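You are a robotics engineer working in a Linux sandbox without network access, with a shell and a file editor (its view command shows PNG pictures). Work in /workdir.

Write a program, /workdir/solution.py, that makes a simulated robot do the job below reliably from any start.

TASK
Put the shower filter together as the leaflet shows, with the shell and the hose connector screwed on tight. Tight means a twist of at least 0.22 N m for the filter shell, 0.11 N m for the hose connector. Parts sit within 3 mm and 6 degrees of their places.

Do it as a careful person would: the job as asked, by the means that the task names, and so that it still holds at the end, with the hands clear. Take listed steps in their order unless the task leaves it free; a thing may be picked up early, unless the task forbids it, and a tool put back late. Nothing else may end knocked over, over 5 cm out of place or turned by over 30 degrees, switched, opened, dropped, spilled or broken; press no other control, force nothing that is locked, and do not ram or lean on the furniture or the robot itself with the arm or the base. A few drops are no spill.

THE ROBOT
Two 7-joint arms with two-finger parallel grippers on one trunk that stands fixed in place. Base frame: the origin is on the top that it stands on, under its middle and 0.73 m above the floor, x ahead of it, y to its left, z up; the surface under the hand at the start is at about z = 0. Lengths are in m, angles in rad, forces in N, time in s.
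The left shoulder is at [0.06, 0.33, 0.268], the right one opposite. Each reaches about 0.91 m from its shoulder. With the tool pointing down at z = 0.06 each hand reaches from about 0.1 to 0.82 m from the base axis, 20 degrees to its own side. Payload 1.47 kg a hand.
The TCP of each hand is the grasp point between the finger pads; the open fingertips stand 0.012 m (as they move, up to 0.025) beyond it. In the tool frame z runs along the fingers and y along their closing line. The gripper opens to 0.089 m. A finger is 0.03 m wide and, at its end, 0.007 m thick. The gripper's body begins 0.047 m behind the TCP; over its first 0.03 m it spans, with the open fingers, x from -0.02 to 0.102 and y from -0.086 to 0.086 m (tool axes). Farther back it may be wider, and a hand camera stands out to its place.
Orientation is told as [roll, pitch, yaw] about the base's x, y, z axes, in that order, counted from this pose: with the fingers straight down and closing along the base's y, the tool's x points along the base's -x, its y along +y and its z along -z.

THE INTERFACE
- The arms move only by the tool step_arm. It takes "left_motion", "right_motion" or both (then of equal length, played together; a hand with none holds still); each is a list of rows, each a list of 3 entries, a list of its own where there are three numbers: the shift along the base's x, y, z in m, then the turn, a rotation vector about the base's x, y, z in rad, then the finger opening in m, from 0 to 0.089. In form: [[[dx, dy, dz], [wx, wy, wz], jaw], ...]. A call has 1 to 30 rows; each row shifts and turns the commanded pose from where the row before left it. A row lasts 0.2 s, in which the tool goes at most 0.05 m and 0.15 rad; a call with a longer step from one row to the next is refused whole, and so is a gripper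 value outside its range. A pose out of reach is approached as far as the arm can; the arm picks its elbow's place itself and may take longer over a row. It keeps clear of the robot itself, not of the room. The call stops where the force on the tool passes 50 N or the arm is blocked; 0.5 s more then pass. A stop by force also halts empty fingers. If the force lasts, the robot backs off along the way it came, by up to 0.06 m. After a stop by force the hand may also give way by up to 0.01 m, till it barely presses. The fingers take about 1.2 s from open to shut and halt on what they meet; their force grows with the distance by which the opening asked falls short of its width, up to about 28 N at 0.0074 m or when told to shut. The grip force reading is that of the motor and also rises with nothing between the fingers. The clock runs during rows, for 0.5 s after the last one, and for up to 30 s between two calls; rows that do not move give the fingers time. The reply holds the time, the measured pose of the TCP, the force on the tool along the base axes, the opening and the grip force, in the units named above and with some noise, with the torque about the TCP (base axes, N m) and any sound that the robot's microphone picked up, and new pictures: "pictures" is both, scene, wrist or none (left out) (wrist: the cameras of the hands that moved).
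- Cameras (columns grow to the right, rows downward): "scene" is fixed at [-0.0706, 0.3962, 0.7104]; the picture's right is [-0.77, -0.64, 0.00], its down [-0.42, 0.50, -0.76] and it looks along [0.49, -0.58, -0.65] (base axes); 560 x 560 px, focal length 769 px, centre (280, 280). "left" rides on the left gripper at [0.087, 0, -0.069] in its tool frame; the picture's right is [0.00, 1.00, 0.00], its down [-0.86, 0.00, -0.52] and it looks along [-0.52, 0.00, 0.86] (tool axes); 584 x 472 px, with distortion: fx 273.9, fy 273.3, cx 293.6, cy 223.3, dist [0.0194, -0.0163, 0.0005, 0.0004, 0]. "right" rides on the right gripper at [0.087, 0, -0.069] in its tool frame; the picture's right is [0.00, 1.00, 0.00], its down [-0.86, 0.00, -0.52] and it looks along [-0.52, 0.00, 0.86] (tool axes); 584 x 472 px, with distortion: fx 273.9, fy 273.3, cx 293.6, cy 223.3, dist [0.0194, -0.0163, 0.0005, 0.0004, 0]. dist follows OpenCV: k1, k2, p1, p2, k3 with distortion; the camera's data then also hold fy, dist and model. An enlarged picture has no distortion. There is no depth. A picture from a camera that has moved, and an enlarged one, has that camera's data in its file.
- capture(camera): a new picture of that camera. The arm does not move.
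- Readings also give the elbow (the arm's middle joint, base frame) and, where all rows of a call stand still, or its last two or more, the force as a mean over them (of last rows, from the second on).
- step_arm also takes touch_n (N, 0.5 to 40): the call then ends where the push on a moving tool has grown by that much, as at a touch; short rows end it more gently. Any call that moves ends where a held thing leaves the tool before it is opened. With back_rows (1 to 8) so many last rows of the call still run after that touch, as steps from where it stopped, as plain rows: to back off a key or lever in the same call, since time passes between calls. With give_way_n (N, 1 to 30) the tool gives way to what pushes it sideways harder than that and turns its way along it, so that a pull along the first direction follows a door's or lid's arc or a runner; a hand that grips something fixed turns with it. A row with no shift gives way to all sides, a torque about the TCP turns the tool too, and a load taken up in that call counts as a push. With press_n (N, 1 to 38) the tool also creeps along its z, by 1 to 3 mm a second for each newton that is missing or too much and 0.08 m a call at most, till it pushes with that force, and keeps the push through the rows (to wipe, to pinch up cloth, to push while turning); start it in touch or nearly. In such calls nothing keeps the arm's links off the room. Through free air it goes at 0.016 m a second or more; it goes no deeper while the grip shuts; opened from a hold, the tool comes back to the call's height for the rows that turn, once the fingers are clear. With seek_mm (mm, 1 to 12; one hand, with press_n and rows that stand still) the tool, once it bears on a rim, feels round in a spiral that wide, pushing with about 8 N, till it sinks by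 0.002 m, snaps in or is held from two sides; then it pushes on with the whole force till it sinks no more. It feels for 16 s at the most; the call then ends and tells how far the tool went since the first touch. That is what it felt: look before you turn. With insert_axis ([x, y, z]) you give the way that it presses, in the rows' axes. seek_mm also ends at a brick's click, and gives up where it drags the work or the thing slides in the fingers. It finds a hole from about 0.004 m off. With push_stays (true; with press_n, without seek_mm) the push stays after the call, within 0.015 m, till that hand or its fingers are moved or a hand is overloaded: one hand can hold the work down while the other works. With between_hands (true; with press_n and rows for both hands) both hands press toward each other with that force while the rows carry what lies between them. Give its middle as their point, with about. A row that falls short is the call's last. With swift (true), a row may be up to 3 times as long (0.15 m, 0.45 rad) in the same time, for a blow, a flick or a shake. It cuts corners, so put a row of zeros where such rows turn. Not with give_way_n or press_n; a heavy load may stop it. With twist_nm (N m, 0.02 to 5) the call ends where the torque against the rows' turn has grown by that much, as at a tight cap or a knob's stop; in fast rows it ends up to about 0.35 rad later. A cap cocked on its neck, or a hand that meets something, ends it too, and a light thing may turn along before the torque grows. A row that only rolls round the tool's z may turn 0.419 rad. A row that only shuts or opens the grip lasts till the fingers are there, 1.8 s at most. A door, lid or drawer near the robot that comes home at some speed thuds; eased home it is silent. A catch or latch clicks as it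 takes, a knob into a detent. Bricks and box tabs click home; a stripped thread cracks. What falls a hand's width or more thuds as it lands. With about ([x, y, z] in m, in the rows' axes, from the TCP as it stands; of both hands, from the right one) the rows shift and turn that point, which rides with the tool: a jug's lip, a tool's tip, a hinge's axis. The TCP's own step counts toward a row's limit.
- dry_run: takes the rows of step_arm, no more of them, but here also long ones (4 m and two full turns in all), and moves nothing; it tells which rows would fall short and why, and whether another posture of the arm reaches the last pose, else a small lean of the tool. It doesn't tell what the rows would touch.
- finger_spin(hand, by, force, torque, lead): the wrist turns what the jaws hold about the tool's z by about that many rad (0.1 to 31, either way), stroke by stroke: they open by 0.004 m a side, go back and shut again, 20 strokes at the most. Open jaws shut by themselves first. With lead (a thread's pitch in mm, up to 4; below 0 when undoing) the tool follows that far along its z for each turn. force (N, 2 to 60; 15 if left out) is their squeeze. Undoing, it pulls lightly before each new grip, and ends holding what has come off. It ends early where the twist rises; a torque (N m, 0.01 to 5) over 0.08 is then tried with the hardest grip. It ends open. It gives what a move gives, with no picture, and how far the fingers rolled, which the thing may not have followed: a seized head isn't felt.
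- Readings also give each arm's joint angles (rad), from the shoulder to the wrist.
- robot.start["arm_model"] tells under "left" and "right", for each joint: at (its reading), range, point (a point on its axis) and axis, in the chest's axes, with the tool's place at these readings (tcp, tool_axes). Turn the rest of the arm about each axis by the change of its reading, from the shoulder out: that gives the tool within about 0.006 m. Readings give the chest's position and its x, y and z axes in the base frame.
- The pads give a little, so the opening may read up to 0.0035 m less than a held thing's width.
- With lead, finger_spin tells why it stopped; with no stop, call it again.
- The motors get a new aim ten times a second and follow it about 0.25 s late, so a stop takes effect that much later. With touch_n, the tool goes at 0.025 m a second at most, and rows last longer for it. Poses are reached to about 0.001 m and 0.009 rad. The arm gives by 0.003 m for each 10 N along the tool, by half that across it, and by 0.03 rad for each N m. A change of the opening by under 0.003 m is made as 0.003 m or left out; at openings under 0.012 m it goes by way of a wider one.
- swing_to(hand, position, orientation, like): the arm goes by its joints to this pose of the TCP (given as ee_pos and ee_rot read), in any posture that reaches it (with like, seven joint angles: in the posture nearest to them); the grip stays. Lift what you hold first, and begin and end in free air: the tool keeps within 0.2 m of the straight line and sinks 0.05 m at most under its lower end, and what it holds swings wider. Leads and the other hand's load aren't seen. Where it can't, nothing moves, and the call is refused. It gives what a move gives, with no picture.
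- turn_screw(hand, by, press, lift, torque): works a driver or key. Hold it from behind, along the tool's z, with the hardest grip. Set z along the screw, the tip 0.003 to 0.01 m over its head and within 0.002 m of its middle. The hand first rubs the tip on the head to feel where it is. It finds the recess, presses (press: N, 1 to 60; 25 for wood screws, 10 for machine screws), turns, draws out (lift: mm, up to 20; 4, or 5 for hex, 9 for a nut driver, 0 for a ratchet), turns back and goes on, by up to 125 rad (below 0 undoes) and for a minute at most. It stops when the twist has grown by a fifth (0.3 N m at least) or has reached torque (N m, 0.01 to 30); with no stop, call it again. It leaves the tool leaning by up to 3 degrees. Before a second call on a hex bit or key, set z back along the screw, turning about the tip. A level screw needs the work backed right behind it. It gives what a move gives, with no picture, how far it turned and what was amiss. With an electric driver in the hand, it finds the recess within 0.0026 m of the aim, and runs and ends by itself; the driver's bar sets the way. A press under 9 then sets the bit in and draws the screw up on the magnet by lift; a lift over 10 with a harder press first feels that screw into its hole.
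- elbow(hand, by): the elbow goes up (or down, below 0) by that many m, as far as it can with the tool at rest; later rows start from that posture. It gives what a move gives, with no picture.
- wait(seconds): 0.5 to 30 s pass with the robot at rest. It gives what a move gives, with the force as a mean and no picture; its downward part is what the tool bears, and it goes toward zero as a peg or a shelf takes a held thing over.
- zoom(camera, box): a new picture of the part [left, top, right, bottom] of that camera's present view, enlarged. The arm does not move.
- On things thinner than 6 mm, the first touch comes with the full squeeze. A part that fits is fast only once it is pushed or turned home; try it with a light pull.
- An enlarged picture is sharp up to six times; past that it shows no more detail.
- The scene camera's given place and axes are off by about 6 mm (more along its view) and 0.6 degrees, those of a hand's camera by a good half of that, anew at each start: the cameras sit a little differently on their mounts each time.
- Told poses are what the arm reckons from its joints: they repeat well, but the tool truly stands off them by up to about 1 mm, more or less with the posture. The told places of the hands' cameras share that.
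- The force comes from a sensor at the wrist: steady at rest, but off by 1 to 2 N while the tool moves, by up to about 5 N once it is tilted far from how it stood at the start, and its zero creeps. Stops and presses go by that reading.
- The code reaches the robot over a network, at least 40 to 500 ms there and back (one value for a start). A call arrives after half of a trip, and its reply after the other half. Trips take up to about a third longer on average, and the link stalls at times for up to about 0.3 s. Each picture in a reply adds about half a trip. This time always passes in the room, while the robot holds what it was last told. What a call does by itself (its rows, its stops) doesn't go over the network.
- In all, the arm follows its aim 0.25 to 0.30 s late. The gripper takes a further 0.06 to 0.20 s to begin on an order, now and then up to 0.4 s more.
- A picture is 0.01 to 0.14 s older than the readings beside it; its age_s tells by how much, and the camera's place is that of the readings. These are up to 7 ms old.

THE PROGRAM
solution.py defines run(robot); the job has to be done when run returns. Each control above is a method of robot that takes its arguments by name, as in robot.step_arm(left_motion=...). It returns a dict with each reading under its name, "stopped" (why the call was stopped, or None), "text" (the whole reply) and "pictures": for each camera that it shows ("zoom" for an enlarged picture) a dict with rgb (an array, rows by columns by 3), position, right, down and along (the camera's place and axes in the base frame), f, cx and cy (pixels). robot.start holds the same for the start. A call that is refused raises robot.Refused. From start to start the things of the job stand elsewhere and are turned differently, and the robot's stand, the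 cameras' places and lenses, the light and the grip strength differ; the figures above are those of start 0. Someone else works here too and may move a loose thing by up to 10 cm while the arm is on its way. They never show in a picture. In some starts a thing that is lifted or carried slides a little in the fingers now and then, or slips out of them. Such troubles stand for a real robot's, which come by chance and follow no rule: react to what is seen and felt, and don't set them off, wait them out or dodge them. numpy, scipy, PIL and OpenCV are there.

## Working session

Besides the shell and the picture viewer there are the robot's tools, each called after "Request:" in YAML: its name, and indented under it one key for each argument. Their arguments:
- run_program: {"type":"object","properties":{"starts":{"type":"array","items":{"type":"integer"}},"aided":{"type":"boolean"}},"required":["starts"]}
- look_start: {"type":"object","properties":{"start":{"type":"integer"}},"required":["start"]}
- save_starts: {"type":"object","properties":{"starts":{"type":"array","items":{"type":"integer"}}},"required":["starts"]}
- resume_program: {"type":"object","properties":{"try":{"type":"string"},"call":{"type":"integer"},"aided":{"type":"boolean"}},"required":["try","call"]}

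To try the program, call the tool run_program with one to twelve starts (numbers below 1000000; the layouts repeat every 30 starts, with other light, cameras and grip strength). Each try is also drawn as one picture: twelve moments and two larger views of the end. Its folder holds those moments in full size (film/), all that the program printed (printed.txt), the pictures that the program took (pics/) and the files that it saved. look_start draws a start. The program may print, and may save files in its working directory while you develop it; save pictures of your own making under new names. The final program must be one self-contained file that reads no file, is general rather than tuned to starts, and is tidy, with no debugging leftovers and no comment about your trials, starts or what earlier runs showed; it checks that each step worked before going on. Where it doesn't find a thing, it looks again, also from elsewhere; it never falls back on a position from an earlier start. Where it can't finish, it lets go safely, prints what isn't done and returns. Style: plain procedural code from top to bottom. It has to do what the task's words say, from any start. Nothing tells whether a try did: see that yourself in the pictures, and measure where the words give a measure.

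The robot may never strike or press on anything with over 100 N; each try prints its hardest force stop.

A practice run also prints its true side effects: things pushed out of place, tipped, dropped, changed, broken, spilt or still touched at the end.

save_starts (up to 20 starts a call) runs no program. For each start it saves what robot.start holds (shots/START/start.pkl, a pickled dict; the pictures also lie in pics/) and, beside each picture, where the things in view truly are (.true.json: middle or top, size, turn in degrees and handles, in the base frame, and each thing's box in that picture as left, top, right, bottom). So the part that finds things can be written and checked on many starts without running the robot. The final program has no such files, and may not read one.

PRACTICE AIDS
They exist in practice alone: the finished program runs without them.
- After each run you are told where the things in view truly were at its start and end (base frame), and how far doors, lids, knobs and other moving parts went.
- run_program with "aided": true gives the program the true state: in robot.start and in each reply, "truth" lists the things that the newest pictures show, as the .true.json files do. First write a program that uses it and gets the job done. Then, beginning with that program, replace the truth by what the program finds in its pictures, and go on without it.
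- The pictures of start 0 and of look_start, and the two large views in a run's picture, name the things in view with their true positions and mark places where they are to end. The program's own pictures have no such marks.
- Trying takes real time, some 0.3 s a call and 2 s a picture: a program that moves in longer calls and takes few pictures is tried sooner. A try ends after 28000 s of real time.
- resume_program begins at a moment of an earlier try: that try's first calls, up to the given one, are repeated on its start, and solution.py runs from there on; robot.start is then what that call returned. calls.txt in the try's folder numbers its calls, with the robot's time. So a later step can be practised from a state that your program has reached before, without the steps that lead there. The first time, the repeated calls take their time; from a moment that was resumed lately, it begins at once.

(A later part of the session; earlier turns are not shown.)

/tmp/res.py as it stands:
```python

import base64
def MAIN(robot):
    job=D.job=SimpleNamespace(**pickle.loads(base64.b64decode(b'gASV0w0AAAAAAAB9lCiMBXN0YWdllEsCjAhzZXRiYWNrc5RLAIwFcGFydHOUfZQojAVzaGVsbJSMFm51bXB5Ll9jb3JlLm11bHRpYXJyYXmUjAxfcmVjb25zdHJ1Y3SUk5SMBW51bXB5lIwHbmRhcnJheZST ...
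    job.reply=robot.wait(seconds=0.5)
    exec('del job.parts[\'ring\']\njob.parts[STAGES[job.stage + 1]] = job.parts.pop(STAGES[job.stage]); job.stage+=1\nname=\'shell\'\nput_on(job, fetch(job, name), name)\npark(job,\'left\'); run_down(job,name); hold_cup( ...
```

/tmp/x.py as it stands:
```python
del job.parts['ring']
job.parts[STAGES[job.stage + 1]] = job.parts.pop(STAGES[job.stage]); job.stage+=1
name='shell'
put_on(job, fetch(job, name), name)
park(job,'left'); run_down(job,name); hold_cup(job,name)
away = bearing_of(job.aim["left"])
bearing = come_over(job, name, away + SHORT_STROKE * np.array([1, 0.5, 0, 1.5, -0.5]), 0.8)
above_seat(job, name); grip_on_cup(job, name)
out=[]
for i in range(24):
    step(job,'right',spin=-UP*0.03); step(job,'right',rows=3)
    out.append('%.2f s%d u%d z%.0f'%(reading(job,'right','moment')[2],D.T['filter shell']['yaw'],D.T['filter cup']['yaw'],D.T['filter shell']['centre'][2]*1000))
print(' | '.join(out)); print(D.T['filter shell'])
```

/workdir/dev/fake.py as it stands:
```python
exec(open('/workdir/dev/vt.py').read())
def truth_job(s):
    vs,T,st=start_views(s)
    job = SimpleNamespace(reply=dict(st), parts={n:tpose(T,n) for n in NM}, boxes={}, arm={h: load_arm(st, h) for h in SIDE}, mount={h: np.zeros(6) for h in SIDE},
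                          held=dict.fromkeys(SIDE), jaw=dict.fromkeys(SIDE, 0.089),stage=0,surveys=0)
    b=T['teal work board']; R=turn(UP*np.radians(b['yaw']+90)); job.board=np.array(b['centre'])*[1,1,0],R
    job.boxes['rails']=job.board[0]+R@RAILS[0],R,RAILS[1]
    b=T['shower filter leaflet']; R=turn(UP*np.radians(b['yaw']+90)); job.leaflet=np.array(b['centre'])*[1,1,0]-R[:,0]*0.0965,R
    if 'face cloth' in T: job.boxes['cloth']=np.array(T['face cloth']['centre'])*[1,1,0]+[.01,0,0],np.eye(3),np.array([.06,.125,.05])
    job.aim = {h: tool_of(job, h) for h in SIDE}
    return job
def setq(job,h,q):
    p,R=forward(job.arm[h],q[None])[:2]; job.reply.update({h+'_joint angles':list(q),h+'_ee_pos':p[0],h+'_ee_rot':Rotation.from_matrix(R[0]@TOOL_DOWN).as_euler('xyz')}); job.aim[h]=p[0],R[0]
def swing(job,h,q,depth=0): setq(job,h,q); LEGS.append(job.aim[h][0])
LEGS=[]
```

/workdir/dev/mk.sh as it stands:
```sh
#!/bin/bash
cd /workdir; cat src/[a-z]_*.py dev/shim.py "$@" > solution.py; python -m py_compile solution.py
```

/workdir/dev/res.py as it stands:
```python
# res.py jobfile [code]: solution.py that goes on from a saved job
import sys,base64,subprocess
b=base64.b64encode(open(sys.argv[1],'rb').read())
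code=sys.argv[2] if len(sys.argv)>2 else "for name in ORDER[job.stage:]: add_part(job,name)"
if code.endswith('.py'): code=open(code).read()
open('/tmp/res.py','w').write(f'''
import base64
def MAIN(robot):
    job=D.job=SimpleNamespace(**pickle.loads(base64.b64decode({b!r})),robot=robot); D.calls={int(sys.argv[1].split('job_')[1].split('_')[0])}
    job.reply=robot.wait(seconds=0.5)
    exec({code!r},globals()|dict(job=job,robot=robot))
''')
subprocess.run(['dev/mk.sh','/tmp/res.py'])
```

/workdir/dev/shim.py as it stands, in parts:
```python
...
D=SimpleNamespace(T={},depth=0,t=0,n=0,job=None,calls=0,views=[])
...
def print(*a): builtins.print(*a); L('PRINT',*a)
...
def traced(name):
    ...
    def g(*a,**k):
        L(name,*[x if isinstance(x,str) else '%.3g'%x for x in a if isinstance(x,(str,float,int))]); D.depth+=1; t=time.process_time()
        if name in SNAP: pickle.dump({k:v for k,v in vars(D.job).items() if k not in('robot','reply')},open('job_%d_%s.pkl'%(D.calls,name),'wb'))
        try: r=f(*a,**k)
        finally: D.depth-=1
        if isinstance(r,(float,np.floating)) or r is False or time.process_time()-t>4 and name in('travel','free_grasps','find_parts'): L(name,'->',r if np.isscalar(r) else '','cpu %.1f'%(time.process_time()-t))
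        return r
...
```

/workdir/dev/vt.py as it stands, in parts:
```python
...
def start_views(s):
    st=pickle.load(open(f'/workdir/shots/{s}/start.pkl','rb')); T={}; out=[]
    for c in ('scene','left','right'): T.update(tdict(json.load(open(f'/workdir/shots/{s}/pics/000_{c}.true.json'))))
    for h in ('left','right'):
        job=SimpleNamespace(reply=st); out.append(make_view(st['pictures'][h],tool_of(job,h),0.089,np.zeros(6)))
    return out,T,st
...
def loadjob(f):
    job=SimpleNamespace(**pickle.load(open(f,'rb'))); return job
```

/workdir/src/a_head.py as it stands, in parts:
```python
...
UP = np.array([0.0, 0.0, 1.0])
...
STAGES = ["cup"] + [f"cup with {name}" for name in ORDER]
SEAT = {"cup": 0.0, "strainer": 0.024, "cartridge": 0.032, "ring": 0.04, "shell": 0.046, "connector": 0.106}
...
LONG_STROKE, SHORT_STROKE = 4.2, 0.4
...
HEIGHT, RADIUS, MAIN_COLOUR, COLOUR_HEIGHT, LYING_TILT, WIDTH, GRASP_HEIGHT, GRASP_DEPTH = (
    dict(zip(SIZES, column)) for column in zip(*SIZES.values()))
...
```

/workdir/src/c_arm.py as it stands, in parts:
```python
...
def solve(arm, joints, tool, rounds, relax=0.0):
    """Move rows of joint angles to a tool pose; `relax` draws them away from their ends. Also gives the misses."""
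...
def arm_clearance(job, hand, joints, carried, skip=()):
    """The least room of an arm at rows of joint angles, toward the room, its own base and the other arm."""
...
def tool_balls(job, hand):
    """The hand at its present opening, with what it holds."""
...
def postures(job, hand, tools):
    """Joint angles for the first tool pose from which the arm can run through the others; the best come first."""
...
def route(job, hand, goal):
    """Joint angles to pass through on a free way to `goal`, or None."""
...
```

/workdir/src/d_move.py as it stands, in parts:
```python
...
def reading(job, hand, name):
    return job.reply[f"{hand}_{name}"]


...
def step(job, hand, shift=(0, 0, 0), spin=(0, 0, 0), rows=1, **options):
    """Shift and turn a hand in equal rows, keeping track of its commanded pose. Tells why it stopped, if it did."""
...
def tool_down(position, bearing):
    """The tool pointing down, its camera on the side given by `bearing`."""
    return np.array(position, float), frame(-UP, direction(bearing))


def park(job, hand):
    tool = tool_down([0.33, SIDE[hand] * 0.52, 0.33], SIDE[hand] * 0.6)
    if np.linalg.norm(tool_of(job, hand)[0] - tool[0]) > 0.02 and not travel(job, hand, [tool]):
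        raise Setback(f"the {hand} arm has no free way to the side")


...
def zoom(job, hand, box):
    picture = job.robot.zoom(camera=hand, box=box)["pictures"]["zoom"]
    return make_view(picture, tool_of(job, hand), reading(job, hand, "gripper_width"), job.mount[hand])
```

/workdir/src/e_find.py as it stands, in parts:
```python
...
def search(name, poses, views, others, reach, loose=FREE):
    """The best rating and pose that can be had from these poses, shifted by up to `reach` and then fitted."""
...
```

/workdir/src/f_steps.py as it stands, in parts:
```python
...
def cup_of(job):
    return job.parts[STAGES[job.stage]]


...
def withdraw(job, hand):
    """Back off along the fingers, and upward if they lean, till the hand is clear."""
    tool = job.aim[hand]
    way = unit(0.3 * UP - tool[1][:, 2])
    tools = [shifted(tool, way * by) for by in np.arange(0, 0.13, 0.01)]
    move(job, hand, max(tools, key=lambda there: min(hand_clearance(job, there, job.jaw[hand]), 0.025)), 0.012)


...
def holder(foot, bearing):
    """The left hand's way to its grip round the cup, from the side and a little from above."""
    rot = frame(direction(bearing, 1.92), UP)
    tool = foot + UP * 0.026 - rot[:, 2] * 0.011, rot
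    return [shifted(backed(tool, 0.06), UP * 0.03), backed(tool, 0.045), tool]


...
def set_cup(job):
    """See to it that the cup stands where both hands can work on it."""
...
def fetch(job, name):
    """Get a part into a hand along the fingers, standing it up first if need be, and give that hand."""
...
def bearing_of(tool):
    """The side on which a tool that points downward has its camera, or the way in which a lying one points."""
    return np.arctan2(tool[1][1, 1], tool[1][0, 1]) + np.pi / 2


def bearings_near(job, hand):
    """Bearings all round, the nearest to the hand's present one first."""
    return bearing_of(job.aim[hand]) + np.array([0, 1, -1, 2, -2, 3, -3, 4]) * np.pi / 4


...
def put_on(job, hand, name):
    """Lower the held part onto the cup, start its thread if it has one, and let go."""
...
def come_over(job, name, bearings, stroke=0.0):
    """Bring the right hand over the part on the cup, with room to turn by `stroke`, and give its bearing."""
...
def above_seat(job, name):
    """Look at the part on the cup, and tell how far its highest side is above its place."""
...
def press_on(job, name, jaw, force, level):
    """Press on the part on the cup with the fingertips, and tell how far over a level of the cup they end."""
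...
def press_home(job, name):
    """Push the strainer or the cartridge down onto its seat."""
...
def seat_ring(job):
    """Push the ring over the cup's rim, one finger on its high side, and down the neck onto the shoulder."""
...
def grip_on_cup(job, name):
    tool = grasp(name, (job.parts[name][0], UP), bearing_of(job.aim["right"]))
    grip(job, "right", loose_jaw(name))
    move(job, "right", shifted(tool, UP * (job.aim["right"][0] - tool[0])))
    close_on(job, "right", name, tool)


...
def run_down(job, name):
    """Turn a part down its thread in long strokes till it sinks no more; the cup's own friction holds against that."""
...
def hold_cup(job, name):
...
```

Request:
resume_program:
  try: "023_start24"
  call: 114
  aided: true

```text
start 24: the program crashed; ended at 241 s after 14 calls; force stops 0; side effects: filter shell is still touched; picture: runs/028_start24/film.png
truly, at the start (base frame, m): filter cup middle [0.295, -0.088, 0.038], turned 167.0 degrees; strainer middle [0.114, -0.034, 0.031], turned 43.0 degrees; pleated cartridge middle [0.334, 0.052, 0.039], turned -168.0 degrees; sealing ring middle [0.215, -0.175, 0.02], turned -90.0 degrees; filter shell middle [0.34, -0.22, 0.045], turned 144.0 degrees; hose connector middle [0.365, -0.07, 0.028], turned -74.0 degrees; shower filter leaflet middle [0.533, -0.074, 0.133], turned -91.0 degrees; teal work board middle [0.27, -0.05, 0.009], turned -90.0 degrees
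truly, at the end (base frame, m): filter cup middle [0.238, -0.049, 0.038], turned 152.0 degrees; strainer middle [0.237, -0.049, 0.059], turned 56.0 degrees; pleated cartridge middle [0.238, -0.048, 0.071], turned -168.0 degrees; sealing ring middle [0.215, -0.175, 0.02], turned -90.0 degrees; filter shell middle [0.238, -0.099, 0.154], turned -126.0 degrees; hose connector middle [0.365, -0.07, 0.028], turned -74.0 degrees; teal work board middle [0.27, -0.05, 0.009], turned -90.0 degrees; shower filter leaflet middle [0.533, -0.074, 0.133], turned -91.0 degrees; face cloth middle [0.412, 0.493, 0.018], its own corners [[0.47, 0.495, 0.003], [0.446, 0.391, 0.018], [0.392, 0.371, 0.029], [0.469, 0.609, 0.003]], 29% lying open
Traceback (most recent call last):
  File "solution.py", line 1471, in run
    try: MAIN(Logged(robot))
         ~~~~^^^^^^^^^^^^^^^
  File "solution.py", line 1480, in MAIN
    exec('del job.parts[\'ring\']\njob.parts[STAGES[job.stage + 1]] = job.parts.pop(STAGES[job.stage]); job.stage+=1\nname=\'shell\'\nput_on(job, fetch(job, name), name)\npark(job,\'left\'); run_down(job,name); hold_cup(job,name)\naway = bearing_of(job.aim["left"])\nbearing = come_over(job, name, away + SHORT_STROKE * np.array([1, 0.5, 0, 1.5, -0.5]), 0.8)\nabove_seat(job, name); grip_on_cup(job, name)\nout=[]\nfor i in range(24):\n    step(job,\'right\',spin=-UP*0.03); step(job,\'right\',rows=3)\n    out.append(\'%.2f s%d u%d z%.0f\'%(reading(job,\'right\',\'moment\')[2],D.T[\'filter shell\'][\'yaw\'],D.T[\'filter cup\'][\'yaw\'],D.T[\'filter shell\'][\'centre\'][2]*1000))\nprint(\' | \'.join(out)); print(D.T[\'filter shell\'])\n',globals()|dict(job=job,robot=robot))
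    ~~~~^^^^^^^^^^^^^^^^^^^^^^^^^^^^^^^^^^^^^^^^^^^^^^^^^^^^^^^^^^^^^^^^^^^^^^^^^^^^^^^^^^^^^^^^^^^^^^^^^^^^^^^^^^^^^^^^^^^^^^^^^^^^^^^^^^^^^^^^^^^^^^^^^^^^^^^^^^^^^^^^^^^^^^^^^^^^^^^^^^^^^^^^^^^^^^^^^^^^^^^^^^^^^^^^^^^^^^^^^^^^^^^^^^^^^^^^^^^^^^^^^^^^^^^^^^^^^^^^^^^^^^^^^^^^^^^^^^^^^^^^^^^^^^^^^^^^^^^^^^^^^^^^^^^^^^^^^^^^^^^^^^^^^^^^^^^^^^^^^^^^^^^^^^^^^^^^^^^^^^^^^^^^^^^^^^^^^^^^^^^^^^^^^^^^^^^^^^^^^^^^^^^^^^^^^^^^^^^^^^^^^^^^^^^^^^^^^^^^^^^^^^^^^^^^^^^^^^^^^^^^^^^^^^^^^^^^^^^^^^^^^^^^^^^^^^^^^^^^^^^^^^^^^^^^^^^^^^^^^^^^^^^^^^^^^^^^^^^^^^^^^^^^^^^^^^^^^^^^^^^^^^^^^^^^^^^^^^^^^^^^^^^^^^^^^^^^^^^^^^^^^^^^^^^^^^^^^^^^^^^^^^^^^^^^^^^^^^^^^^^^^^^^^^^^^^^^^^^^^^^^^^^^^^^^^^^^^^^^^^^^^^^^^^^^^^^^^^^^^^^^^^^^^^^^^^^^^^^^^^^^^^^^^^^^^^^^^^^^^^^^^^^^^^^^^^^^^^^^^^^^^^^^^^^^^^
  File "<string>", line 4, in <module>
  File "solution.py", line 1435, in g
    try: r=f(*a,**k)
           ~^^^^^^^^
  File "solution.py", line 1182, in put_on
    examine(job, hand, STAGES[job.stage])
    ~~~~~~~^^^^^^^^^^^^^^^^^^^^^^^^^^^^^^
  File "solution.py", line 1435, in g
    try: r=f(*a,**k)
           ~^^^^^^^^
  File "solution.py", line 907, in examine
    raise Setback(f"the {name} is not where it was seen")
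<run_path>.Setback: the cup with ring is not where it was seen
```

```bash
cd /workdir && python - <<'E'
s=open('dev/res.py').read()
s=s.replace("import base64\ndef MAIN","import base64\nCODE={code!r}\ndef MAIN").replace("exec({code!r},","exec(CODE,")
open('dev/res.py','w').write(s)
E
sed -i "1i SECTIONS['ring']=[(26,0,0,''),(26.2,0,0,''),(26.2,1,1,''),(26,1,0,'')]" /tmp/x.py
python dev/res.py runs/023_start24/job_114_add_part.pkl /tmp/x.py
```

```text
(no output)
```

Request:
resume_program:
  try: "023_start24"
  call: 114
  aided: true

```text
start 24: the program ran to its end; ended at 476 s after 118 calls; force stops 0; side effects: filter cup is still touched; filter shell is still touched; picture: runs/029_start24/film.png
truly, at the start (base frame, m): filter cup middle [0.295, -0.088, 0.038], turned 167.0 degrees; strainer middle [0.114, -0.034, 0.031], turned 43.0 degrees; pleated cartridge middle [0.334, 0.052, 0.039], turned -168.0 degrees; sealing ring middle [0.215, -0.175, 0.02], turned -90.0 degrees; filter shell middle [0.34, -0.22, 0.045], turned 144.0 degrees; hose connector middle [0.365, -0.07, 0.028], turned -74.0 degrees; shower filter leaflet middle [0.533, -0.074, 0.133], turned -91.0 degrees; teal work board middle [0.27, -0.05, 0.009], turned -90.0 degrees
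truly, at the end (base frame, m): filter cup middle [0.24, -0.049, 0.038], turned 42.0 degrees; pleated cartridge middle [0.241, -0.05, 0.071], turned 82.0 degrees; sealing ring middle [0.215, -0.175, 0.02], turned -90.0 degrees; filter shell middle [0.24, -0.049, 0.09], turned 123.0 degrees; hose connector middle [0.365, -0.07, 0.028], turned -74.0 degrees; teal work board middle [0.27, -0.05, 0.009], turned -90.0 degrees; shower filter leaflet middle [0.533, -0.074, 0.133], turned -91.0 degrees
0.00 s144 u44 z91 | 0.14 s142 u44 z91 | 0.16 s140 u44 z91 | 0.09 s139 u44 z91 | 0.06 s137 u44 z91 | 0.06 s135 u44 z91 | 0.24 s133 u44 z91 | 0.09 s132 u44 z91 | 0.13 s130 u44 z91 | 0.21 s129 u44 z91 | 0.16 s127 u44 z91 | 0.28 s125 u44 z90 | 0.57 s124 u43 z90 | 0.55 s124 u43 z91 | 0.51 s124 u43 z91 | 0.43 s125 u43 z90 | 0.40 s125 u43 z91 | 0.40 s125 u43 z90 | 0.35 s125 u44 z91 | 0.18 s125 u44 z90 | 0.31 s125 u44 z90 | 0.42 s124 u43 z90 | 0.70 s124 u43 z90 | 0.83 s123 u42 z90
{'name': 'filter shell', 'centre': [0.24, -0.049, 0.09], 'size': [0.059, 0.059, 0.069], 'yaw': 123.0, 'tilt': 0, 'foot_top_z': [0.056, 0.125]}
```

```bash
cd /workdir && W=170 dev/lg 023_start24 146 187 | grep "press=\|touch=2.5"; echo; W=170 dev/lg 029_start24 120 190 | grep "press=\|touch=2.5"
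```

```text
 154 286 .step_ r touch=2.5 [237.8 -49.5 109.9] [-1.57] F[0.1 0.7 -0.1] M[-0.07 0.04 0.00] w58.8 g27 shel[238 -50 100] y-126 t0 cup[238 -49 38] y152 t0 row 30: TOUCH
 155 295 .step_ r press=5 twist=0.08 [238.5 -49.3 107.8] [0.51] F[1.0 0.6 4.5] M[-0.10 0.05 0.01] w58.8 g27 shel[238 -50 97] y-7 t0 cup[238 -50 38] y148 t0
 167 330 .step_ r press=4 twist=0.09 [239.3 -48.8 107.0] [2.60] F[-1.5 -0.1 5.9] M[-0.08 0.06 -0.01] w58.5 g28 shel[240 -49 96] y113 t1 cup[239 -49 38] y128 t1
 172 351 .step_ r press=4 twist=0.09 [239.1 -49.0 105.2] [-0.01 -0.00 2.59] F[-0.9 1.7 2.7] M[0.02 0.04 0.00] w58.8 g28 shel[239 -49 94] y-128 t1 cup[239 -49 38] y112 t1
 177 371 .step_ r press=4 twist=0.09 [239.2 -48.9 103.0] [0.01 0.01 2.60] F[-1.8 0.2 6.0] M[0.05 0.04 -0.01] w59.2 g27 shel[240 -50 92] y-8 t1 cup[239 -50 38] y99 t1
 182 393 .step_ r press=4 twist=0.09 [240.0 -49.8 102.0] [-0.01 0.01 -3.08] F[-0.5 0.1 1.0] M[-0.02 0.09 -0.03] w58.8 g27 shel[240 -50 90] y146 t0 cup[240 -50 38] y65 t0 
 187 406 .step_ r press=4 twist=0.09 [240.1 -47.8 101.7] [-0.06] F[0.6 -0.5 0.4] M[-0.06 0.09 0.00] w59.2 g28 shel[241 -48 91] y114 t0 cup[241 -48 38] y33 t0 row 6: the t

 130 250 .step_ r touch=2.5 [237.5 -50.3 110.0] [0.00 -0.01 -1.57] F[0.2 0.0 0.1] M[-0.03 0.04 -0.01] w58.8 g27 shel[237 -50 100] y-126 t0 cup[237 -50 38] y152 t0 row 29:
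 131 261 .step_ r press=5 twist=0.08 [237.9 -48.7 108.0] [0.00 -0.01 0.51] F[-0.1 0.6 3.4] M[-0.07 0.07 0.02] w58.8 g27 shel[237 -49 98] y-7 t0 cup[237 -49 38] y135 t0
 143 297 .step_ r press=4 twist=0.09 [237.9 -49.8 106.6] [2.60] F[0.1 0.3 3.7] M[-0.08 0.06 0.02] w58.8 g27 shel[238 -50 96] y112 t0 cup[238 -50 38] y127 t0
 148 319 .step_ r press=4 twist=0.09 [238.2 -49.0 105.1] [0.01 0.00 2.60] F[1.4 -1.0 3.4] M[-0.11 0.03 0.00] w58.8 g28 shel[238 -49 94] y-128 t1 cup[239 -50 38] y97 t1
 153 341 .step_ r press=4 twist=0.09 [237.8 -50.0 102.3] [0.01 -0.00 2.59] F[1.2 -2.1 4.0] M[-0.25 0.08 0.03] w59.2 g27 shel[236 -50 92] y-9 t0 cup[236 -49 38] y92 t0
 158 361 .step_ r press=4 twist=0.09 [237.6 -48.8 101.0] [-0.01 0.00 -2.81] F[-0.2 1.7 0.4] M[0.02 0.09 -0.02] w58.8 g27 shel[239 -48 91] y160 t0 cup[239 -48 38] y57 t0 r
 163 373 .step_ r press=4 twist=0.09 [238.6 -49.2 101.0] [0.25] F[-0.7 0.4 0.4] M[-0.01 0.09 -0.02] w59.2 g27 shel[240 -49 91] y145 t0 cup[240 -49 38] y44 t0 row 3: the t
```

```bash
cd /workdir && cat > dev/rel.py <<'E'
import sys,re
for r in sys.argv[1:]:
    for nm in ('shel','conn'):
        out=[]
        for l in open(r+'/log.txt'):
            m=re.search(nm+r'\[\S+ \S+ (\d+)\] y(-?\d+) t(\d+) cup\[.*?\] y(-?\d+)',l)
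            if m and '.step_ r' in l and ('touch=2.5' in l or 'press' in l or float(re.search(r'M\[\S+ \S+ (\S+)\]',l)[1])>0.1):
                e='%s%d z%s M%s'%('T' if 'touch' in l else '',(int(m[2])-int(m[4]))%360,m[1],re.search(r'M\[\S+ \S+ (\S+)\]',l)[1])
                out.append(e)
        if out: print(r,nm,' | '.join(out[:11]+out[11:][-1:]))
E
python dev/rel.py runs/01[89]_* runs/02[0-3]_*
```

```text
runs/019_start1 shel T304 z100 M0.01 | 95 z98 M0.01 | 231 z96 M0.02 | 11 z94 M0.01 | 148 z92 M0.01
runs/022_start1 shel 292 z91 M0.42 | 292 z91 M0.44
runs/023_start0 shel T153 z100 M-0.01 | 284 z98 M0.02 | 63 z96 M0.02 | 186 z94 M0.04 | 319 z92 M0.03 | 170 z91 M0.04 | 153 z91 M-0.03 | 153 z91 M0.02 | 151 z91 M0.36 | 151 z91 M0.34 | 151 z91 M0.32
runs/023_start0 conn T163 z23 M0.01
runs/023_start17 shel T285 z100 M0.02 | 65 z98 M0.04 | 209 z96 M0.04 | 341 z94 M0.06 | 110 z92 M0.01 | 286 z91 M0.05 | 284 z91 M-0.01 | 283 z90 M0.47 | 283 z90 M0.43 | 282 z91 M0.33
runs/023_start2 shel T78 z100 M0.01 | 213 z98 M0.03 | 352 z96 M0.03 | 131 z94 M0.02 | 274 z92 M0.01 | 78 z91 M-0.04 | 77 z91 M-0.02 | 75 z91 M0.45 | 75 z90 M0.44 | 75 z91 M0.42
runs/023_start2 conn T297 z141 M0.00 | 63 z134 M0.01 | 185 z133 M0.02 | 308 z132 M0.00 | 80 z131 M0.00 | 289 z130 M0.01 | 283 z130 M0.06 | 283 z130 M-0.03 | 282 z130 M-0.01 | 281 z130 M0.14 | 280 z130 M0.15 | 266 z130 M0.25
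runs/023_start24 shel T82 z100 M0.00 | 205 z97 M0.01 | 345 z96 M-0.01 | 120 z94 M0.00 | 253 z92 M-0.01 | 81 z90 M-0.03 | 81 z91 M0.00 | 79 z90 M0.44 | 79 z90 M0.46 | 79 z90 M0.38
runs/023_start24 conn T162 z139 M0.00 | 294 z134 M0.01 | 55 z133 M0.02 | 177 z132 M0.01 | 311 z131 M-0.01 | 173 z130 M0.03 | 165 z130 M-0.03 | 165 z130 M0.11 | 164 z130 M0.13 | 164 z130 M0.13 | 163 z130 M0.14 | 158 z130 M0.18
```

```bash
cd /workdir && tail -2 runs/029_start24/calls.txt; cat > solution.py <<'E'
def run(robot):
    def st(a):
        r=robot.step_arm(right_motion=[[[0,0,0],[0,0,-a],0]]+[[[0,0,0],[0,0,0],0]]*3)
        t=r['truth']; t=t if isinstance(t,list) else t['things']
        y={x['name']:x.get('yaw') for x in t}
        ex=[l[:100] for l in r['text'].split('\n') if not l.startswith(('t:','left_','right_','chest','right j'))]
        return '%.2f M%.2f s%d c%d%s'%(r['right_ee_rot'][2],r['right_moment'][2],y.get('filter shell',999)-y.get('filter cup',0),y.get('pleated cartridge',999),[e for e in ex if 'mean' not in e] or '')
    print('back',' | '.join(st(-0.02) for _ in range(8)))
    print('back',' | '.join(st(-0.06) for _ in range(12)))
    print('fwd',' | '.join(st(0.06) for _ in range(11)))
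    print('fwd',' | '.join(st(0.02) for _ in range(12)))
E
```

```text
231 474.3 s step_arm
232 475.8 s step_arm
```

Request:
resume_program:
  try: "029_start24"
  call: 232
  aided: true

```text
start 24: the program ran to its end; ended at 546 s after 43 calls; force stops 0; side effects: filter cup is still touched; filter shell is still touched; picture: runs/030_start24/film.png
truly, at the start (base frame, m): filter cup middle [0.295, -0.088, 0.038], turned 167.0 degrees; strainer middle [0.114, -0.034, 0.031], turned 43.0 degrees; pleated cartridge middle [0.334, 0.052, 0.039], turned -168.0 degrees; sealing ring middle [0.215, -0.175, 0.02], turned -90.0 degrees; filter shell middle [0.34, -0.22, 0.045], turned 144.0 degrees; hose connector middle [0.365, -0.07, 0.028], turned -74.0 degrees; shower filter leaflet middle [0.533, -0.074, 0.133], turned -91.0 degrees; teal work board middle [0.27, -0.05, 0.009], turned -90.0 degrees
truly, at the end (base frame, m): filter cup middle [0.24, -0.049, 0.038], turned 42.0 degrees; pleated cartridge middle [0.241, -0.05, 0.071], turned 82.0 degrees; sealing ring middle [0.215, -0.175, 0.02], turned -90.0 degrees; filter shell middle [0.24, -0.049, 0.091], turned 123.0 degrees; hose connector middle [0.365, -0.07, 0.028], turned -74.0 degrees; teal work board middle [0.27, -0.05, 0.009], turned -90.0 degrees; shower filter leaflet middle [0.533, -0.074, 0.133], turned -91.0 degrees
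back 1.16 M0.47 s81 c82 | 1.17 M0.08 s82 c83 | 1.18 M-0.21 s81 c83 | 1.19 M-0.31 s82 c84 | 1.22 M-0.16 s84 c84 | 1.24 M-0.27 s85 c84 | 1.25 M-0.19 s86 c84 | 1.27 M-0.12 s87 c84
back 1.33 M-0.13 s90 c84 | 1.40 M-0.10 s94 c84 | 1.46 M-0.18 s97 c84 | 1.52 M-0.04 s101 c84 | 1.58 M-0.11 s104 c84 | 1.64 M-0.04 s108 c84 | 1.70 M-0.02 s111 c84 | 1.76 M-0.04 s115 c84 | 1.82 M-0.01 s118 c84 | 1.88 M0.00 s122 c84 | 1.94 M-0.04 s125 c84 | 2.00 M-0.04 s129 c84
fwd 1.94 M0.01 s125 c84 | 1.88 M0.04 s122 c84 | 1.82 M-0.03 s118 c84 | 1.76 M0.03 s115 c84 | 1.71 M0.03 s112 c84 | 1.64 M-0.03 s108 c84 | 1.58 M0.03 s104 c84 | 1.52 M0.14 s101 c84 | 1.46 M0.01 s98 c84 | 1.41 M0.19 s95 c84 | 1.35 M0.14 s91 c84
fwd 1.32 M0.25 s90 c84 | 1.31 M0.11 s89 c83 | 1.29 M0.16 s88 c83 | 1.26 M0.22 s86 c83 | 1.25 M0.28 s85 c83 | 1.23 M0.17 s84 c83 | 1.21 M0.30 s83 c83 | 1.19 M0.07 s82 c83 | 1.17 M0.30 s81 c83 | 1.16 M0.77 s81 c83 | 1.15 M0.83 s81 c82 | 1.14 M1.01 s81 c82
```

```bash
cd /workdir && grep -ih -o "sound.*\|heard.*\|crack.*\|click.*\|thud.*" runs/0{19,20,21,22,23,29}_*/log.txt | sort | uniq -c | head; W=200 dev/lg 023_start24 114 156 | grep -v "travel"
```

```text
 114 218 add_part ring
 114 218 take ring
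 117 222 SEE ring 0.85 1 [215.1 -174.9 17.0] tilt 0.0 err[0.1 0.1 0.0] t0
 118 222 SEE shell 0.00 1 [341.0 -219.9 10.0] tilt 0.0 err[1.0 0.1 -0.5] t0
 118 222 SEE cup with cartridge 0.73 1 [237.7 -49.1 10.0] tilt 0.0 err[-0.3 -0.1 -0.0] t0
 120 228 .step_ r touch=4 [214.8 -174.6 42.8] [3.14] F[-0.2 0.2 -0.1] M[-0.02 -0.01 -0.01] w19.6 g0 ring[215 -175 20] y-90 t0 cup[238 -49 38] y152 t0
 125 234 HELD ring 0.73 [213.8 -174.4 66.0] tilt 1.5 err[-1.2 0.6 -1.0] t0 d[-1.2 -0.7 0.8] was [215.0 -175.1 66.8] tilt 0.0 err[-0.0 -0.1 -0.2] t0
 125 234 put_on right ring
 127 237 HELD ring 0.76 [186.4 -48.2 119.0] tilt 1.6 err[-1.5 0.9 -1.0] t0 d[-1.4 -0.4 0.6] was [187.8 -48.6 119.6] tilt 0.2 err[-0.2 0.4 -0.4] t0
 128 237 SEE cup with cartridge 0.66 1 [237.9 -48.9 10.0] tilt 0.0 err[-0.1 0.1 -0.0] t0
 130 244 .step_ r touch=2.5 [238.1 -48.8 126.4] [3.14] F[0.1 0.3 0.0] M[-0.03 0.01 0.00] w34.8 g0 ring[238 -49 104] y-90 t0 cup[238 -49 38] y152 t0
 132 246 seat_ring
 134 248 SEE cup with cartridge 0.58 1 [237.8 -49.4 10.0] tilt 0.0 err[-0.2 -0.4 -0.0] t0
 135 248 SEE ring 0.78 1 [237.4 -49.7 49.1] tilt 5.1 err[-0.4 0.3 -0.9] t0
 138 253 SEE ring 0.83 2 [237.7 -49.9 50.6] tilt 1.1 err[-0.3 0.2 0.6] t0
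 139 255 add_part shell
 139 255 take shell
 142 259 SEE shell 0.77 1 [340.1 -219.7 10.0] tilt 0.0 err[0.1 0.3 -0.5] t0
 144 264 .step_ r touch=4 [340.1 -219.8 55.0] [-3.14] F[0.1 0.3 -0.1] M[-0.04 0.02 0.00] w72.8 g0 shel[340 -220 45] y144 t0 cup[238 -49 38] y152 t0
 145 266 .step_ r [339.9 -219.8 54.9] [-3.14] F[0.3 0.6 0.0] M[-0.05 0.02 0.00] w58.8 g27 shel[340 -220 45] y144 t0 cup[238 -49 38] y152 t0
 146 269 .step_ r [340.4 -219.7 104.4] [-3.14] F[0.3 0.2 -1.1] M[-0.02 0.05 -0.01] w58.8 g27 shel[340 -220 94] y144 t0 cup[238 -49 38] y152 t0
 147 269 HELD shell 0.69 [340.1 -219.5 59.4] tilt 0.4 err[0.2 0.7 -0.1] t0 d[-0.4 -0.1 0.1] was [340.6 -219.6 59.5] tilt 0.0 err[0.6 0.4 -0.0] t0
 147 269 put_on right shell
 148 272 .swing r [326.1 -203.7 124.6] [-0.01 0.01 -2.62] F[0.2 0.3 -0.9] M[-0.03 0.04 -0.01] w58.8 g27 shel[326 -204 114] y173 t0 cup[238 -49 38] y152 t0
 149 273 .swing r [312.9 -187.7 145.0] [-0.00 0.01 -2.10] F[0.3 0.2 -0.8] M[-0.03 0.06 -0.01] w58.8 g28 shel[313 -188 135] y-156 t1 cup[238 -49 38] y152 t0
 150 275 .swing r [238.6 -99.4 164.4] [-1.57] F[0.3 0.2 -1.0] M[-0.03 0.06 -0.01] w58.8 g27 shel[238 -99 154] y-126 t0 cup[238 -49 38] y152 t0
 151 275 HELD shell 0.61 [237.9 -100.2 119.8] tilt 0.5 err[-0.3 -1.0 0.3] t0 d[-0.9 -0.6 -0.3] was [238.5 -99.3 119.5] tilt 0.1 err[0.5 -0.3 -0.0] t0
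 152 275 SEE cup with ring 0.72 1 [237.5 -49.4 10.0] tilt 0.0 err[-0.5 -0.4 -0.0] t0
 153 279 .step_ r [237.8 -49.8 165.0] [-1.57] F[0.1 0.3 -0.8] M[-0.04 0.02 -0.01] w58.8 g27 shel[238 -50 155] y-126 t0 cup[238 -49 38] y152 t0
 154 286 .step_ r touch=2.5 [237.8 -49.5 109.9] [-1.57] F[0.1 0.7 -0.1] M[-0.07 0.04 0.00] w58.8 g27 shel[238 -50 100] y-126 t0 cup[238 -49 38] y152 t0 row 30: TOUCH
 155 295 .step_ r press=5 twist=0.08 [238.5 -49.3 107.8] [0.51] F[1.0 0.6 4.5] M[-0.10 0.05 0.01] w58.8 g27 shel[238 -50 97] y-7 t0 cup[238 -50 38] y148 t0
```

```bash
cd /workdir && cat > solution.py <<'E'
import cv2
def run(robot):
    def st(a,n=1):
        r=robot.step_arm(right_motion=[[[0,0,0],[0,0,-a/n],0]]*n+[[[0,0,0],[0,0,0],0]]*8)
        t=r['truth']; t=t if isinstance(t,list) else t['things']
        y={x['name']:x.get('yaw') for x in t}
        ex=[l[:100] for l in r['text'].split('\n') if not l.startswith(('t:','left_','right_','chest','right j'))]
        return '%.2f M%.2f Fz%.1f z%.1f s%d r%d%s'%(r['right_ee_rot'][2],r['right_moment'][2],r['right_wrist_force'][2],r['right_ee_pos'][2]*1000,y.get('filter shell',999)-y.get('filter cup',0),y.get('sealing ring',999),[e for e in ex if 'mean' not in e] or '')
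    def pic(n): cv2.imwrite('z%s.png'%n,robot.zoom(camera='left',box=[240,195,340,275])['pictures']['zoom']['rgb'][...,::-1])
    robot.capture(camera='left')
    print(st(-0.02)); pic(0)
    print('back',' | '.join(st(-0.1) for _ in range(3))); pic(1)
    print('back',' | '.join(st(-0.1) for _ in range(3))); pic(2)
    print('fwd',' | '.join(st(0.1) for _ in range(6)))
    print('fwd',' | '.join(st(0.03) for _ in range(3))); pic(3)
    for i in range(3):
        robot.step_arm(right_motion=[[[0,0,0],[0,0,0],0.07]]); robot.step_arm(right_motion=[[[0,0,0],[0,0,0.13],0.07]]);robot.step_arm(right_motion=[[[0,0,0],[0,0,0],0.0]])
        print('fwd',' | '.join(st(0.03) for _ in range(5)))
    print('back',' | '.join(st(-0.03) for _ in range(8)))
E
```

```text
(no output)
```

Request:
resume_program:
  try: "023_start24"
  call: 211
  aided: true

```text
start 24: the program ran to its end; ended at 575 s after 53 calls; force stops 0; side effects: filter cup is still touched; filter seal is still touched; filter shell is still touched; picture: runs/031_start24/film.png
truly, at the start (base frame, m): filter cup middle [0.295, -0.088, 0.038], turned 167.0 degrees; strainer middle [0.114, -0.034, 0.031], turned 43.0 degrees; pleated cartridge middle [0.334, 0.052, 0.039], turned -168.0 degrees; sealing ring middle [0.215, -0.175, 0.02], turned -90.0 degrees; filter shell middle [0.34, -0.22, 0.045], turned 144.0 degrees; hose connector middle [0.365, -0.07, 0.028], turned -74.0 degrees; shower filter leaflet middle [0.533, -0.074, 0.133], turned -91.0 degrees; teal work board middle [0.27, -0.05, 0.009], turned -90.0 degrees
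truly, at the end (base frame, m): filter cup middle [0.242, -0.049, 0.038], turned 33.0 degrees; sealing ring middle [0.242, -0.049, 0.053], turned 150.0 degrees; filter shell middle [0.242, -0.048, 0.091], turned 110.0 degrees; hose connector middle [0.365, -0.07, 0.027], turned -74.0 degrees; teal work board middle [0.27, -0.05, 0.009], turned -90.0 degrees; shower filter leaflet middle [0.533, -0.074, 0.133], turned -91.0 degrees
1.60 M0.01 Fz0.7 z100.1 s78 r150
back 1.70 M-0.04 Fz1.8 z100.1 s84 r151 | 1.79 M-0.03 Fz-0.2 z100.2 s89 r151 | 1.89 M0.02 Fz-0.2 z100.2 s95 r151
back 1.99 M0.02 Fz1.3 z100.3 s101 r151 | 2.09 M0.00 Fz1.5 z100.3 s107 r151 | 2.19 M0.00 Fz-0.2 z100.4 s112 r151
fwd 2.09 M0.01 Fz-0.1 z100.3 s107 r151 | 1.99 M0.03 Fz0.2 z100.3 s101 r151 | 1.90 M-0.03 Fz0.6 z100.2 s95 r151 | 1.80 M-0.01 Fz0.8 z100.2 s90 r151 | 1.70 M0.02 Fz-0.1 z100.2 s84 r151 | 1.61 M0.29 Fz-0.2 z100.1 s80 r150
fwd 1.58 M0.50 Fz0.1 z100.1 s78 r150 | 1.55 M0.57 Fz0.9 z100.1 s77 r149 | 1.52 M0.54 Fz1.5 z100.2 s77 r149
fwd 1.62 M0.41 Fz1.5 z100.1 s77 r150 | 1.59 M0.67 Fz0.2 z100.1 s77 r149 | 1.57 M0.64 Fz0.5 z100.1 s77 r149 | 1.53 M0.61 Fz1.3 z100.1 s77 r149 | 1.50 M0.48 Fz0.8 z100.0 s76 r149
fwd 1.60 M0.40 Fz1.1 z100.2 s76 r149 | 1.57 M0.62 Fz1.7 z100.2 s77 r149 | 1.54 M0.65 Fz1.3 z100.2 s76 r149 | 1.52 M0.62 Fz2.0 z100.2 s76 r149 | 1.48 M0.53 Fz1.2 z100.2 s76 r149
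fwd 1.58 M0.44 Fz0.3 z100.2 s75 r149 | 1.55 M0.61 Fz1.0 z100.3 s76 r148 | 1.52 M0.51 Fz-0.2 z100.4 s76 r148 | 1.49 M0.56 Fz-0.1 z100.4 s76 r148 | 1.46 M0.47 Fz-0.1 z100.3 s76 r148
back 1.48 M-0.02 Fz-0.2 z100.3 s76 r149 | 1.49 M-0.41 Fz0.6 z100.3 s75 r150 | 1.52 M-0.56 Fz0.6 z100.3 s76 r150 | 1.55 M-0.49 Fz0.2 z100.2 s76 r150 | 1.58 M-0.39 Fz-0.1 z100.2 s76 r150 | 1.61 M-0.44 Fz0.3 z100.2 s76 r150 | 1.65 M-0.27 Fz-0.1 z100.2 s76 r150 | 1.67 M-0.21 Fz0.1 z100.3 s77 r150
```

```bash
cd /workdir && cat > /tmp/x.py <<'E'
def nxt(name):
    del job.parts[name]
    job.parts[STAGES[job.stage + 1]] = job.parts.pop(STAGES[job.stage]); job.stage+=1
    withdraw(job,'right')
for name in ('strainer','cartridge'):
    set_cup(job); put_on(job, fetch(job, name), name); park(job,'left'); press_home(job,name)
    print(name,[round(1000*press_on(job, name, 0.02 * (name == "cartridge"), f, SEAT[name] + HEIGHT[name]),2) for f in (8,38,8)])
    nxt(name)
name='ring'
put_on(job, fetch(job, name), name); seat_ring(job)
for b in (0,1.57):
    come_over(job,'ring',bearings_near(job,'right')+b)
    print(name,[round(1000*press_on(job, "ring", 0.055, f, SEAT["ring"] + HEIGHT["ring"]),2) for f in (6,36,6)]); withdraw(job,'right')
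nxt(name)
name='shell'
put_on(job, fetch(job, name), name)
park(job,'left'); run_down(job,name); hold_cup(job,name)
away = bearing_of(job.aim["left"])
bearing = come_over(job, name, away + SHORT_STROKE * np.array([1, 0.5, 0, 1.5, -0.5]), 0.8)
above_seat(job, name); grip_on_cup(job, name)
out=[]
for i in range(14):
    step(job,'right',spin=-UP*0.03); step(job,'right',rows=3)
    out.append('%.2f s%d'%(reading(job,'right','moment')[2],D.T['filter shell']['yaw']-D.T['filter cup']['yaw']))
print(' | '.join(out))
E
python dev/res.py runs/023_start24/job_25_add_part.pkl /tmp/x.py
```

```text
(no output)
```

Request:
resume_program:
  try: "023_start24"
  call: 25
  aided: true

```text
start 24: the program ran to its end; ended at 692 s after 312 calls; force stops 0; side effects: filter cup is still touched; filter seal is still touched; filter shell is still touched; picture: runs/032_start24/film.png
truly, at the start (base frame, m): filter cup middle [0.295, -0.088, 0.038], turned 167.0 degrees; strainer middle [0.114, -0.034, 0.031], turned 43.0 degrees; pleated cartridge middle [0.334, 0.052, 0.039], turned -168.0 degrees; sealing ring middle [0.215, -0.175, 0.02], turned -90.0 degrees; filter shell middle [0.34, -0.22, 0.045], turned 144.0 degrees; hose connector middle [0.365, -0.07, 0.028], turned -74.0 degrees; shower filter leaflet middle [0.533, -0.074, 0.133], turned -91.0 degrees; teal work board middle [0.27, -0.05, 0.009], turned -90.0 degrees
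truly, at the end (base frame, m): filter cup middle [0.239, -0.045, 0.038], turned -20.0 degrees; pleated cartridge middle [0.24, -0.045, 0.071], turned 21.0 degrees; sealing ring middle [0.239, -0.045, 0.053], turned 91.0 degrees; filter shell middle [0.239, -0.045, 0.091], turned -82.0 degrees; hose connector middle [0.365, -0.07, 0.028], turned -74.0 degrees; teal work board middle [0.27, -0.049, 0.009], turned -90.0 degrees; shower filter leaflet middle [0.533, -0.074, 0.133], turned -91.0 degrees
strainer [np.float64(-0.8), np.float64(-0.5), np.float64(-0.6)]
cartridge [np.float64(0.1), np.float64(-0.8), np.float64(0.3)]
ring [np.float64(-0.29), np.float64(-4.99), np.float64(-0.09)]
ring [np.float64(0.31), np.float64(-5.09), np.float64(-0.19)]
0.32 s-56 | 0.39 s-57 | 0.29 s-57 | 0.25 s-57 | 0.41 s-57 | 0.52 s-58 | 0.54 s-58 | 0.57 s-59 | 0.57 s-59 | 0.69 s-60 | 0.76 s-61 | 0.88 s-61 | 0.77 s-62 | 0.79 s-62
```

```bash
cd /workdir && python dev/rel.py runs/032_start24; grep -ih -o "sound.*\|heard.*\|crack.*\|click.*\|thud.*" runs/032_start24/log.txt; grep -n "add_part\|take\|PRINT\|run_down\|put_on" runs/032_start24/log.txt | cut -c1-60 | tr '\n' ';'; grep "press=36" runs/032_start24/log.txt | cut -c1-420
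```

```text
runs/032_start24 shel T306 z100 M-0.01 | 87 z98 M0.02 | 212 z96 M0.02 | 342 z94 M0.00 | 124 z92 M0.00 | 306 z90 M0.02 | 305 z90 M-0.04 | 304 z90 M0.33 | 304 z90 M0.32 | 304 z91 M0.43 | 303 z90 M0.39 | 298 z91 M0.79
2:  26  58 take cup;27:  40  84 take strainer;54:  57 119 take strainer;71:  66 132 put_on right strainer;122: 101 194 PRINT strainer [np.float64(-0.8), np.float64(-0;124: 102 196 take cartridge;140: 111 210 put_on right cartridge;190: 145 274 PRINT cartridge [np.float64(0.1), np.float64(-0;192: 146 275 take ring;211: 157 291 put_on right ring;305: 222 419 PRINT ring [np.float64(-0.29), np.float64(-4.99;331: 240 462 PRINT ring [np.float64(0.31), np.float64(-5.09);334: 242 466 take shell;349: 250 479 put_on right shell;365: 258 509 run_down shell;458: 337 692 PRINT 0.32 s-56 | 0.39 s-57 | 0.29 s-57 | 0.25 ; 216 407  .step_ r press=36 [239.3 -47.9 72.6] [-0.02 0.00 0.51] F[-4.9 -12.8 34.8] M[-0.92 -0.15 -0.21] w63.6 g24 ring[238 -47 53] y-94 t1 cup[238 -46 38] y153 t1
 234 450  .step_ r press=36 [236.8 -46.1 72.5] [0.03 0.00 2.08] F[-6.6 -10.6 35.2] M[-0.66 0.96 0.15] w62.1 g21 ring[237 -46 53] y-94 t0 cup[237 -45 38] y153 t0
```

```bash
cd /workdir && python - <<'E'
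s=open('dev/shim.py').read()
s=s.replace("""pickle.dump({k:v for k,v in vars(D.job).items() if k not in('robot','reply')},""","""pickle.dump({k:{a:b for a,b in v.items() if a!='pictures'} if k=='reply' else v for k,v in vars(D.job).items() if k!='robot'},""")
open('dev/shim.py','w').write(s)
E
W=230 dev/lg 023_start2 232 240; grep -n "^ 23[6-9] " runs/023_start2/log.txt | cut -c1-170
cat > /tmp/t.py <<'E'
exec(open('/workdir/dev/fake.py').read())
for s,n in ((2,239),(17,258)):
    job=loadjob(f'/workdir/runs/023_start{s}/job_{n}_add_part.pkl'); job.reply=dict(start_views(s)[2])
    aim=dict(job.aim)
    setq(job,'right',postures(job,'right',[aim['right']])[0])
    foot=cup_of(job)[0]; b=bearing_of(aim['left'])
    q=postures(job,'left',holder(foot,b))[0]; q=solve(job.arm['left'],q[None],aim['left'],20)[0][0]; setq(job,'left',q)
    print(foot,b,aim['left'][0],q,job.arm['left'].low,job.arm['left'].high)
    tool = tool_down([0.33, 0.52, 0.33], 0.6)
    P=postures(job,'left',[tool]); print(P[:12:3])
    print(arm_clearance(job,'left',q[None],tool_balls(job,'left')),[route(job,'left',p) is not None for p in P[:24:3]])
E
python /tmp/t.py
```

```text
 232 543 .step_ r [245.8 -28.2 100.1] [1.59] F[-0.7 -0.5 0.9] M[-0.09 0.04 0.42] w58.3 g26 shel[246 -29 91] y-78 t0 cup[246 -29 38] y-153 t0
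 239 557 add_part connector
 239 557 take connector
 239 557 travel -> False cpu 0.8
 239 557 PRINT Trying again: the left arm has no free way to the side.
 239 557 let_go
363: 236 551   .swing r  [302.7 -356.8 270.8] [-0.00 0.01 2.23] F[0.2 0.4 0.3] M[-0.05 0.00 -0.02] w72.8 g0
364: 237 553   .swing r  [330.2 -520.3 329.9] [-0.00 0.00 2.54] F[-0.2 0.4 0.4] M[-0.06 -0.06 -0.01] w72.8 g0
365: 238 555  .step_ l  [247.8 -18.3 39.8] [-0.00 1.22 1.44] F[-1.0 0.4 2.9] M[0.41 -0.09 0.17] w88.7 g0
366: 239 557  .step_ l  [253.4 23.6 68.1] [-0.00 1.22 1.44] F[-1.2 -0.1 3.1] M[0.44 -0.11 0.19] w88.7 g0
367: 239 557 add_part connector
368: 239 557  take connector
369: 239 557   travel left
370: 239 557   travel -> False cpu 0.8
371: 239 557 PRINT Trying again: the left arm has no free way to the side.
372: 239 557 let_go
[ 0.25 -0.03  0.01] 4.583185333905222 [0.25 0.02 0.07] [ 1.37  0.25 -0.89  2.83  1.9   1.36 -2.93] [-3.05 -2.02 -3.05 -0.05 -3.05 -1.66 -3.05] [3.05 2.06 3.05 3.16 3.05 3.11 3.05]
[[-0.61 -0.51 -0.    2.22 -0.    1.43 -0.01]
 [-0.47 -0.51 -0.11  2.22 -0.05  1.43  0.04]
 [-0.43 -0.51 -0.14  2.22 -0.07  1.43  0.06]
 [-0.8  -0.51  0.14  2.22  0.07  1.43 -0.09]]
[0.03] [True, True, True, True, True, True, True, True]
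[ 0.3  -0.02  0.01] 4.583185333904786 [0.3  0.03 0.07] [ 1.2   0.35 -0.84  2.71  1.79  1.42 -2.88] [-3.05 -2.02 -3.05 -0.05 -3.05 -1.66 -3.05] [3.05 2.06 3.05 3.16 3.05 3.11 3.05]
[[-0.61 -0.51 -0.    2.22 -0.    1.43 -0.01]
 [-0.47 -0.51 -0.11  2.22 -0.05  1.43  0.04]
 [-0.43 -0.51 -0.14  2.22 -0.07  1.43  0.06]
 [-0.38 -0.52 -0.18  2.22 -0.09  1.43  0.08]]
[0.03] [True, True, True, True, True, True, True, True]
```

```bash
cd /workdir && grep -n "^ 2[01][0-9] " runs/023_start2/log.txt | grep " l " | cut -c1-150
cat > /tmp/t.py <<'E'
exec(open('/workdir/dev/fake.py').read())
for s,n in ((2,239),(17,258)):
    job=loadjob(f'/workdir/runs/023_start{s}/job_{n}_add_part.pkl'); job.reply=dict(start_views(s)[2])
    aim=dict(job.aim)
    setq(job,'right',postures(job,'right',[aim['right']])[0])
    tool = tool_down([0.33, 0.52, 0.33], 0.6)
    setq(job,'left',postures(job,'left',[tool])[0])
    foot=cup_of(job)[0]; b=bearing_of(aim['left'])
    Q=postures(job,'left',holder(foot,b))[:12:3]
    print([route(job,'left',q) is not None for q in Q])
    for q in Q:
        q=solve(job.arm['left'],q[None],aim['left'],20)[0][0]; setq(job,'left',q)
        P=postures(job,'left',[tool])
        print(q,arm_clearance(job,'left',q[None],tool_balls(job,'left'))*1000,[route(job,'left',p) is not None for p in P[:12:3]])
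E
python /tmp/t.py
```

```text
336: 214 506  .step_ l  [329.6 520.2 329.8] [-0.00 -0.00 -2.54] F[-0.3 -0.2 -0.5] M[0.01 -0.03 0.00] w88.7 g0
338: 215 509   .swing l  [487.0 387.9 499.2] [1.84 -1.40 -2.56] F[-4.3 0.8 1.9] M[0.20 0.23 0.35] w88.7 g0
339: 216 511   .swing l  [537.3 305.6 343.2] [-1.67 -0.16 0.87] F[-4.7 0.7 1.9] M[0.21 0.26 0.39] w88.7 g0
340: 217 513   .swing l  [252.7 37.8 90.4] [0.02 1.22 1.46] F[-1.4 0.5 2.5] M[0.32 -0.12 0.22] w88.7 g0
341: 218 516  .step_ l touch=4 [253.3 23.7 54.5] [-0.01 1.22 1.43] F[-1.2 0.0 2.9] M[0.40 -0.11 0.18] w88.7 g0 shel[246 -28 91] y-74 t0 cup[246 -28 38
342: 219 518  .step_ l touch=4 [247.8 -18.0 39.5] [-0.00 1.22 1.44] F[-1.0 0.0 2.6] M[0.36 -0.10 0.17] w88.7 g0 shel[246 -28 91] y-74 t0 cup[246 -28 3
[True, True, True]
[ 2.07 -1.51 -1.77  2.65  1.94 -0.23  2.59] [28.19] [False, False, False, False]
[ 1.28  0.23 -0.81  2.83  1.89  1.33 -2.94] [28.19] [True, True, True, True]
[ 1.99 -1.37 -1.86  2.92  0.66 -0.12 -2.44] [28.19] [False, False, False, False]
[True, True, True, True]
[ 2.07 -1.65 -1.76  2.43  2.17 -0.43  2.27] [27.36] [False, False, False, False]
[ 1.98 -1.26 -1.87  2.82  0.51  0.07 -2.29] [27.36] [True, True, True, True]
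[ 0.65  0.24 -0.31  2.7   1.73  1.25 -2.91] [27.36] [True, True, True, True]
[ 2.04 -1.11 -1.81  2.75  1.05  0.18 -2.69] [27.36] [True, True, True, True]
```

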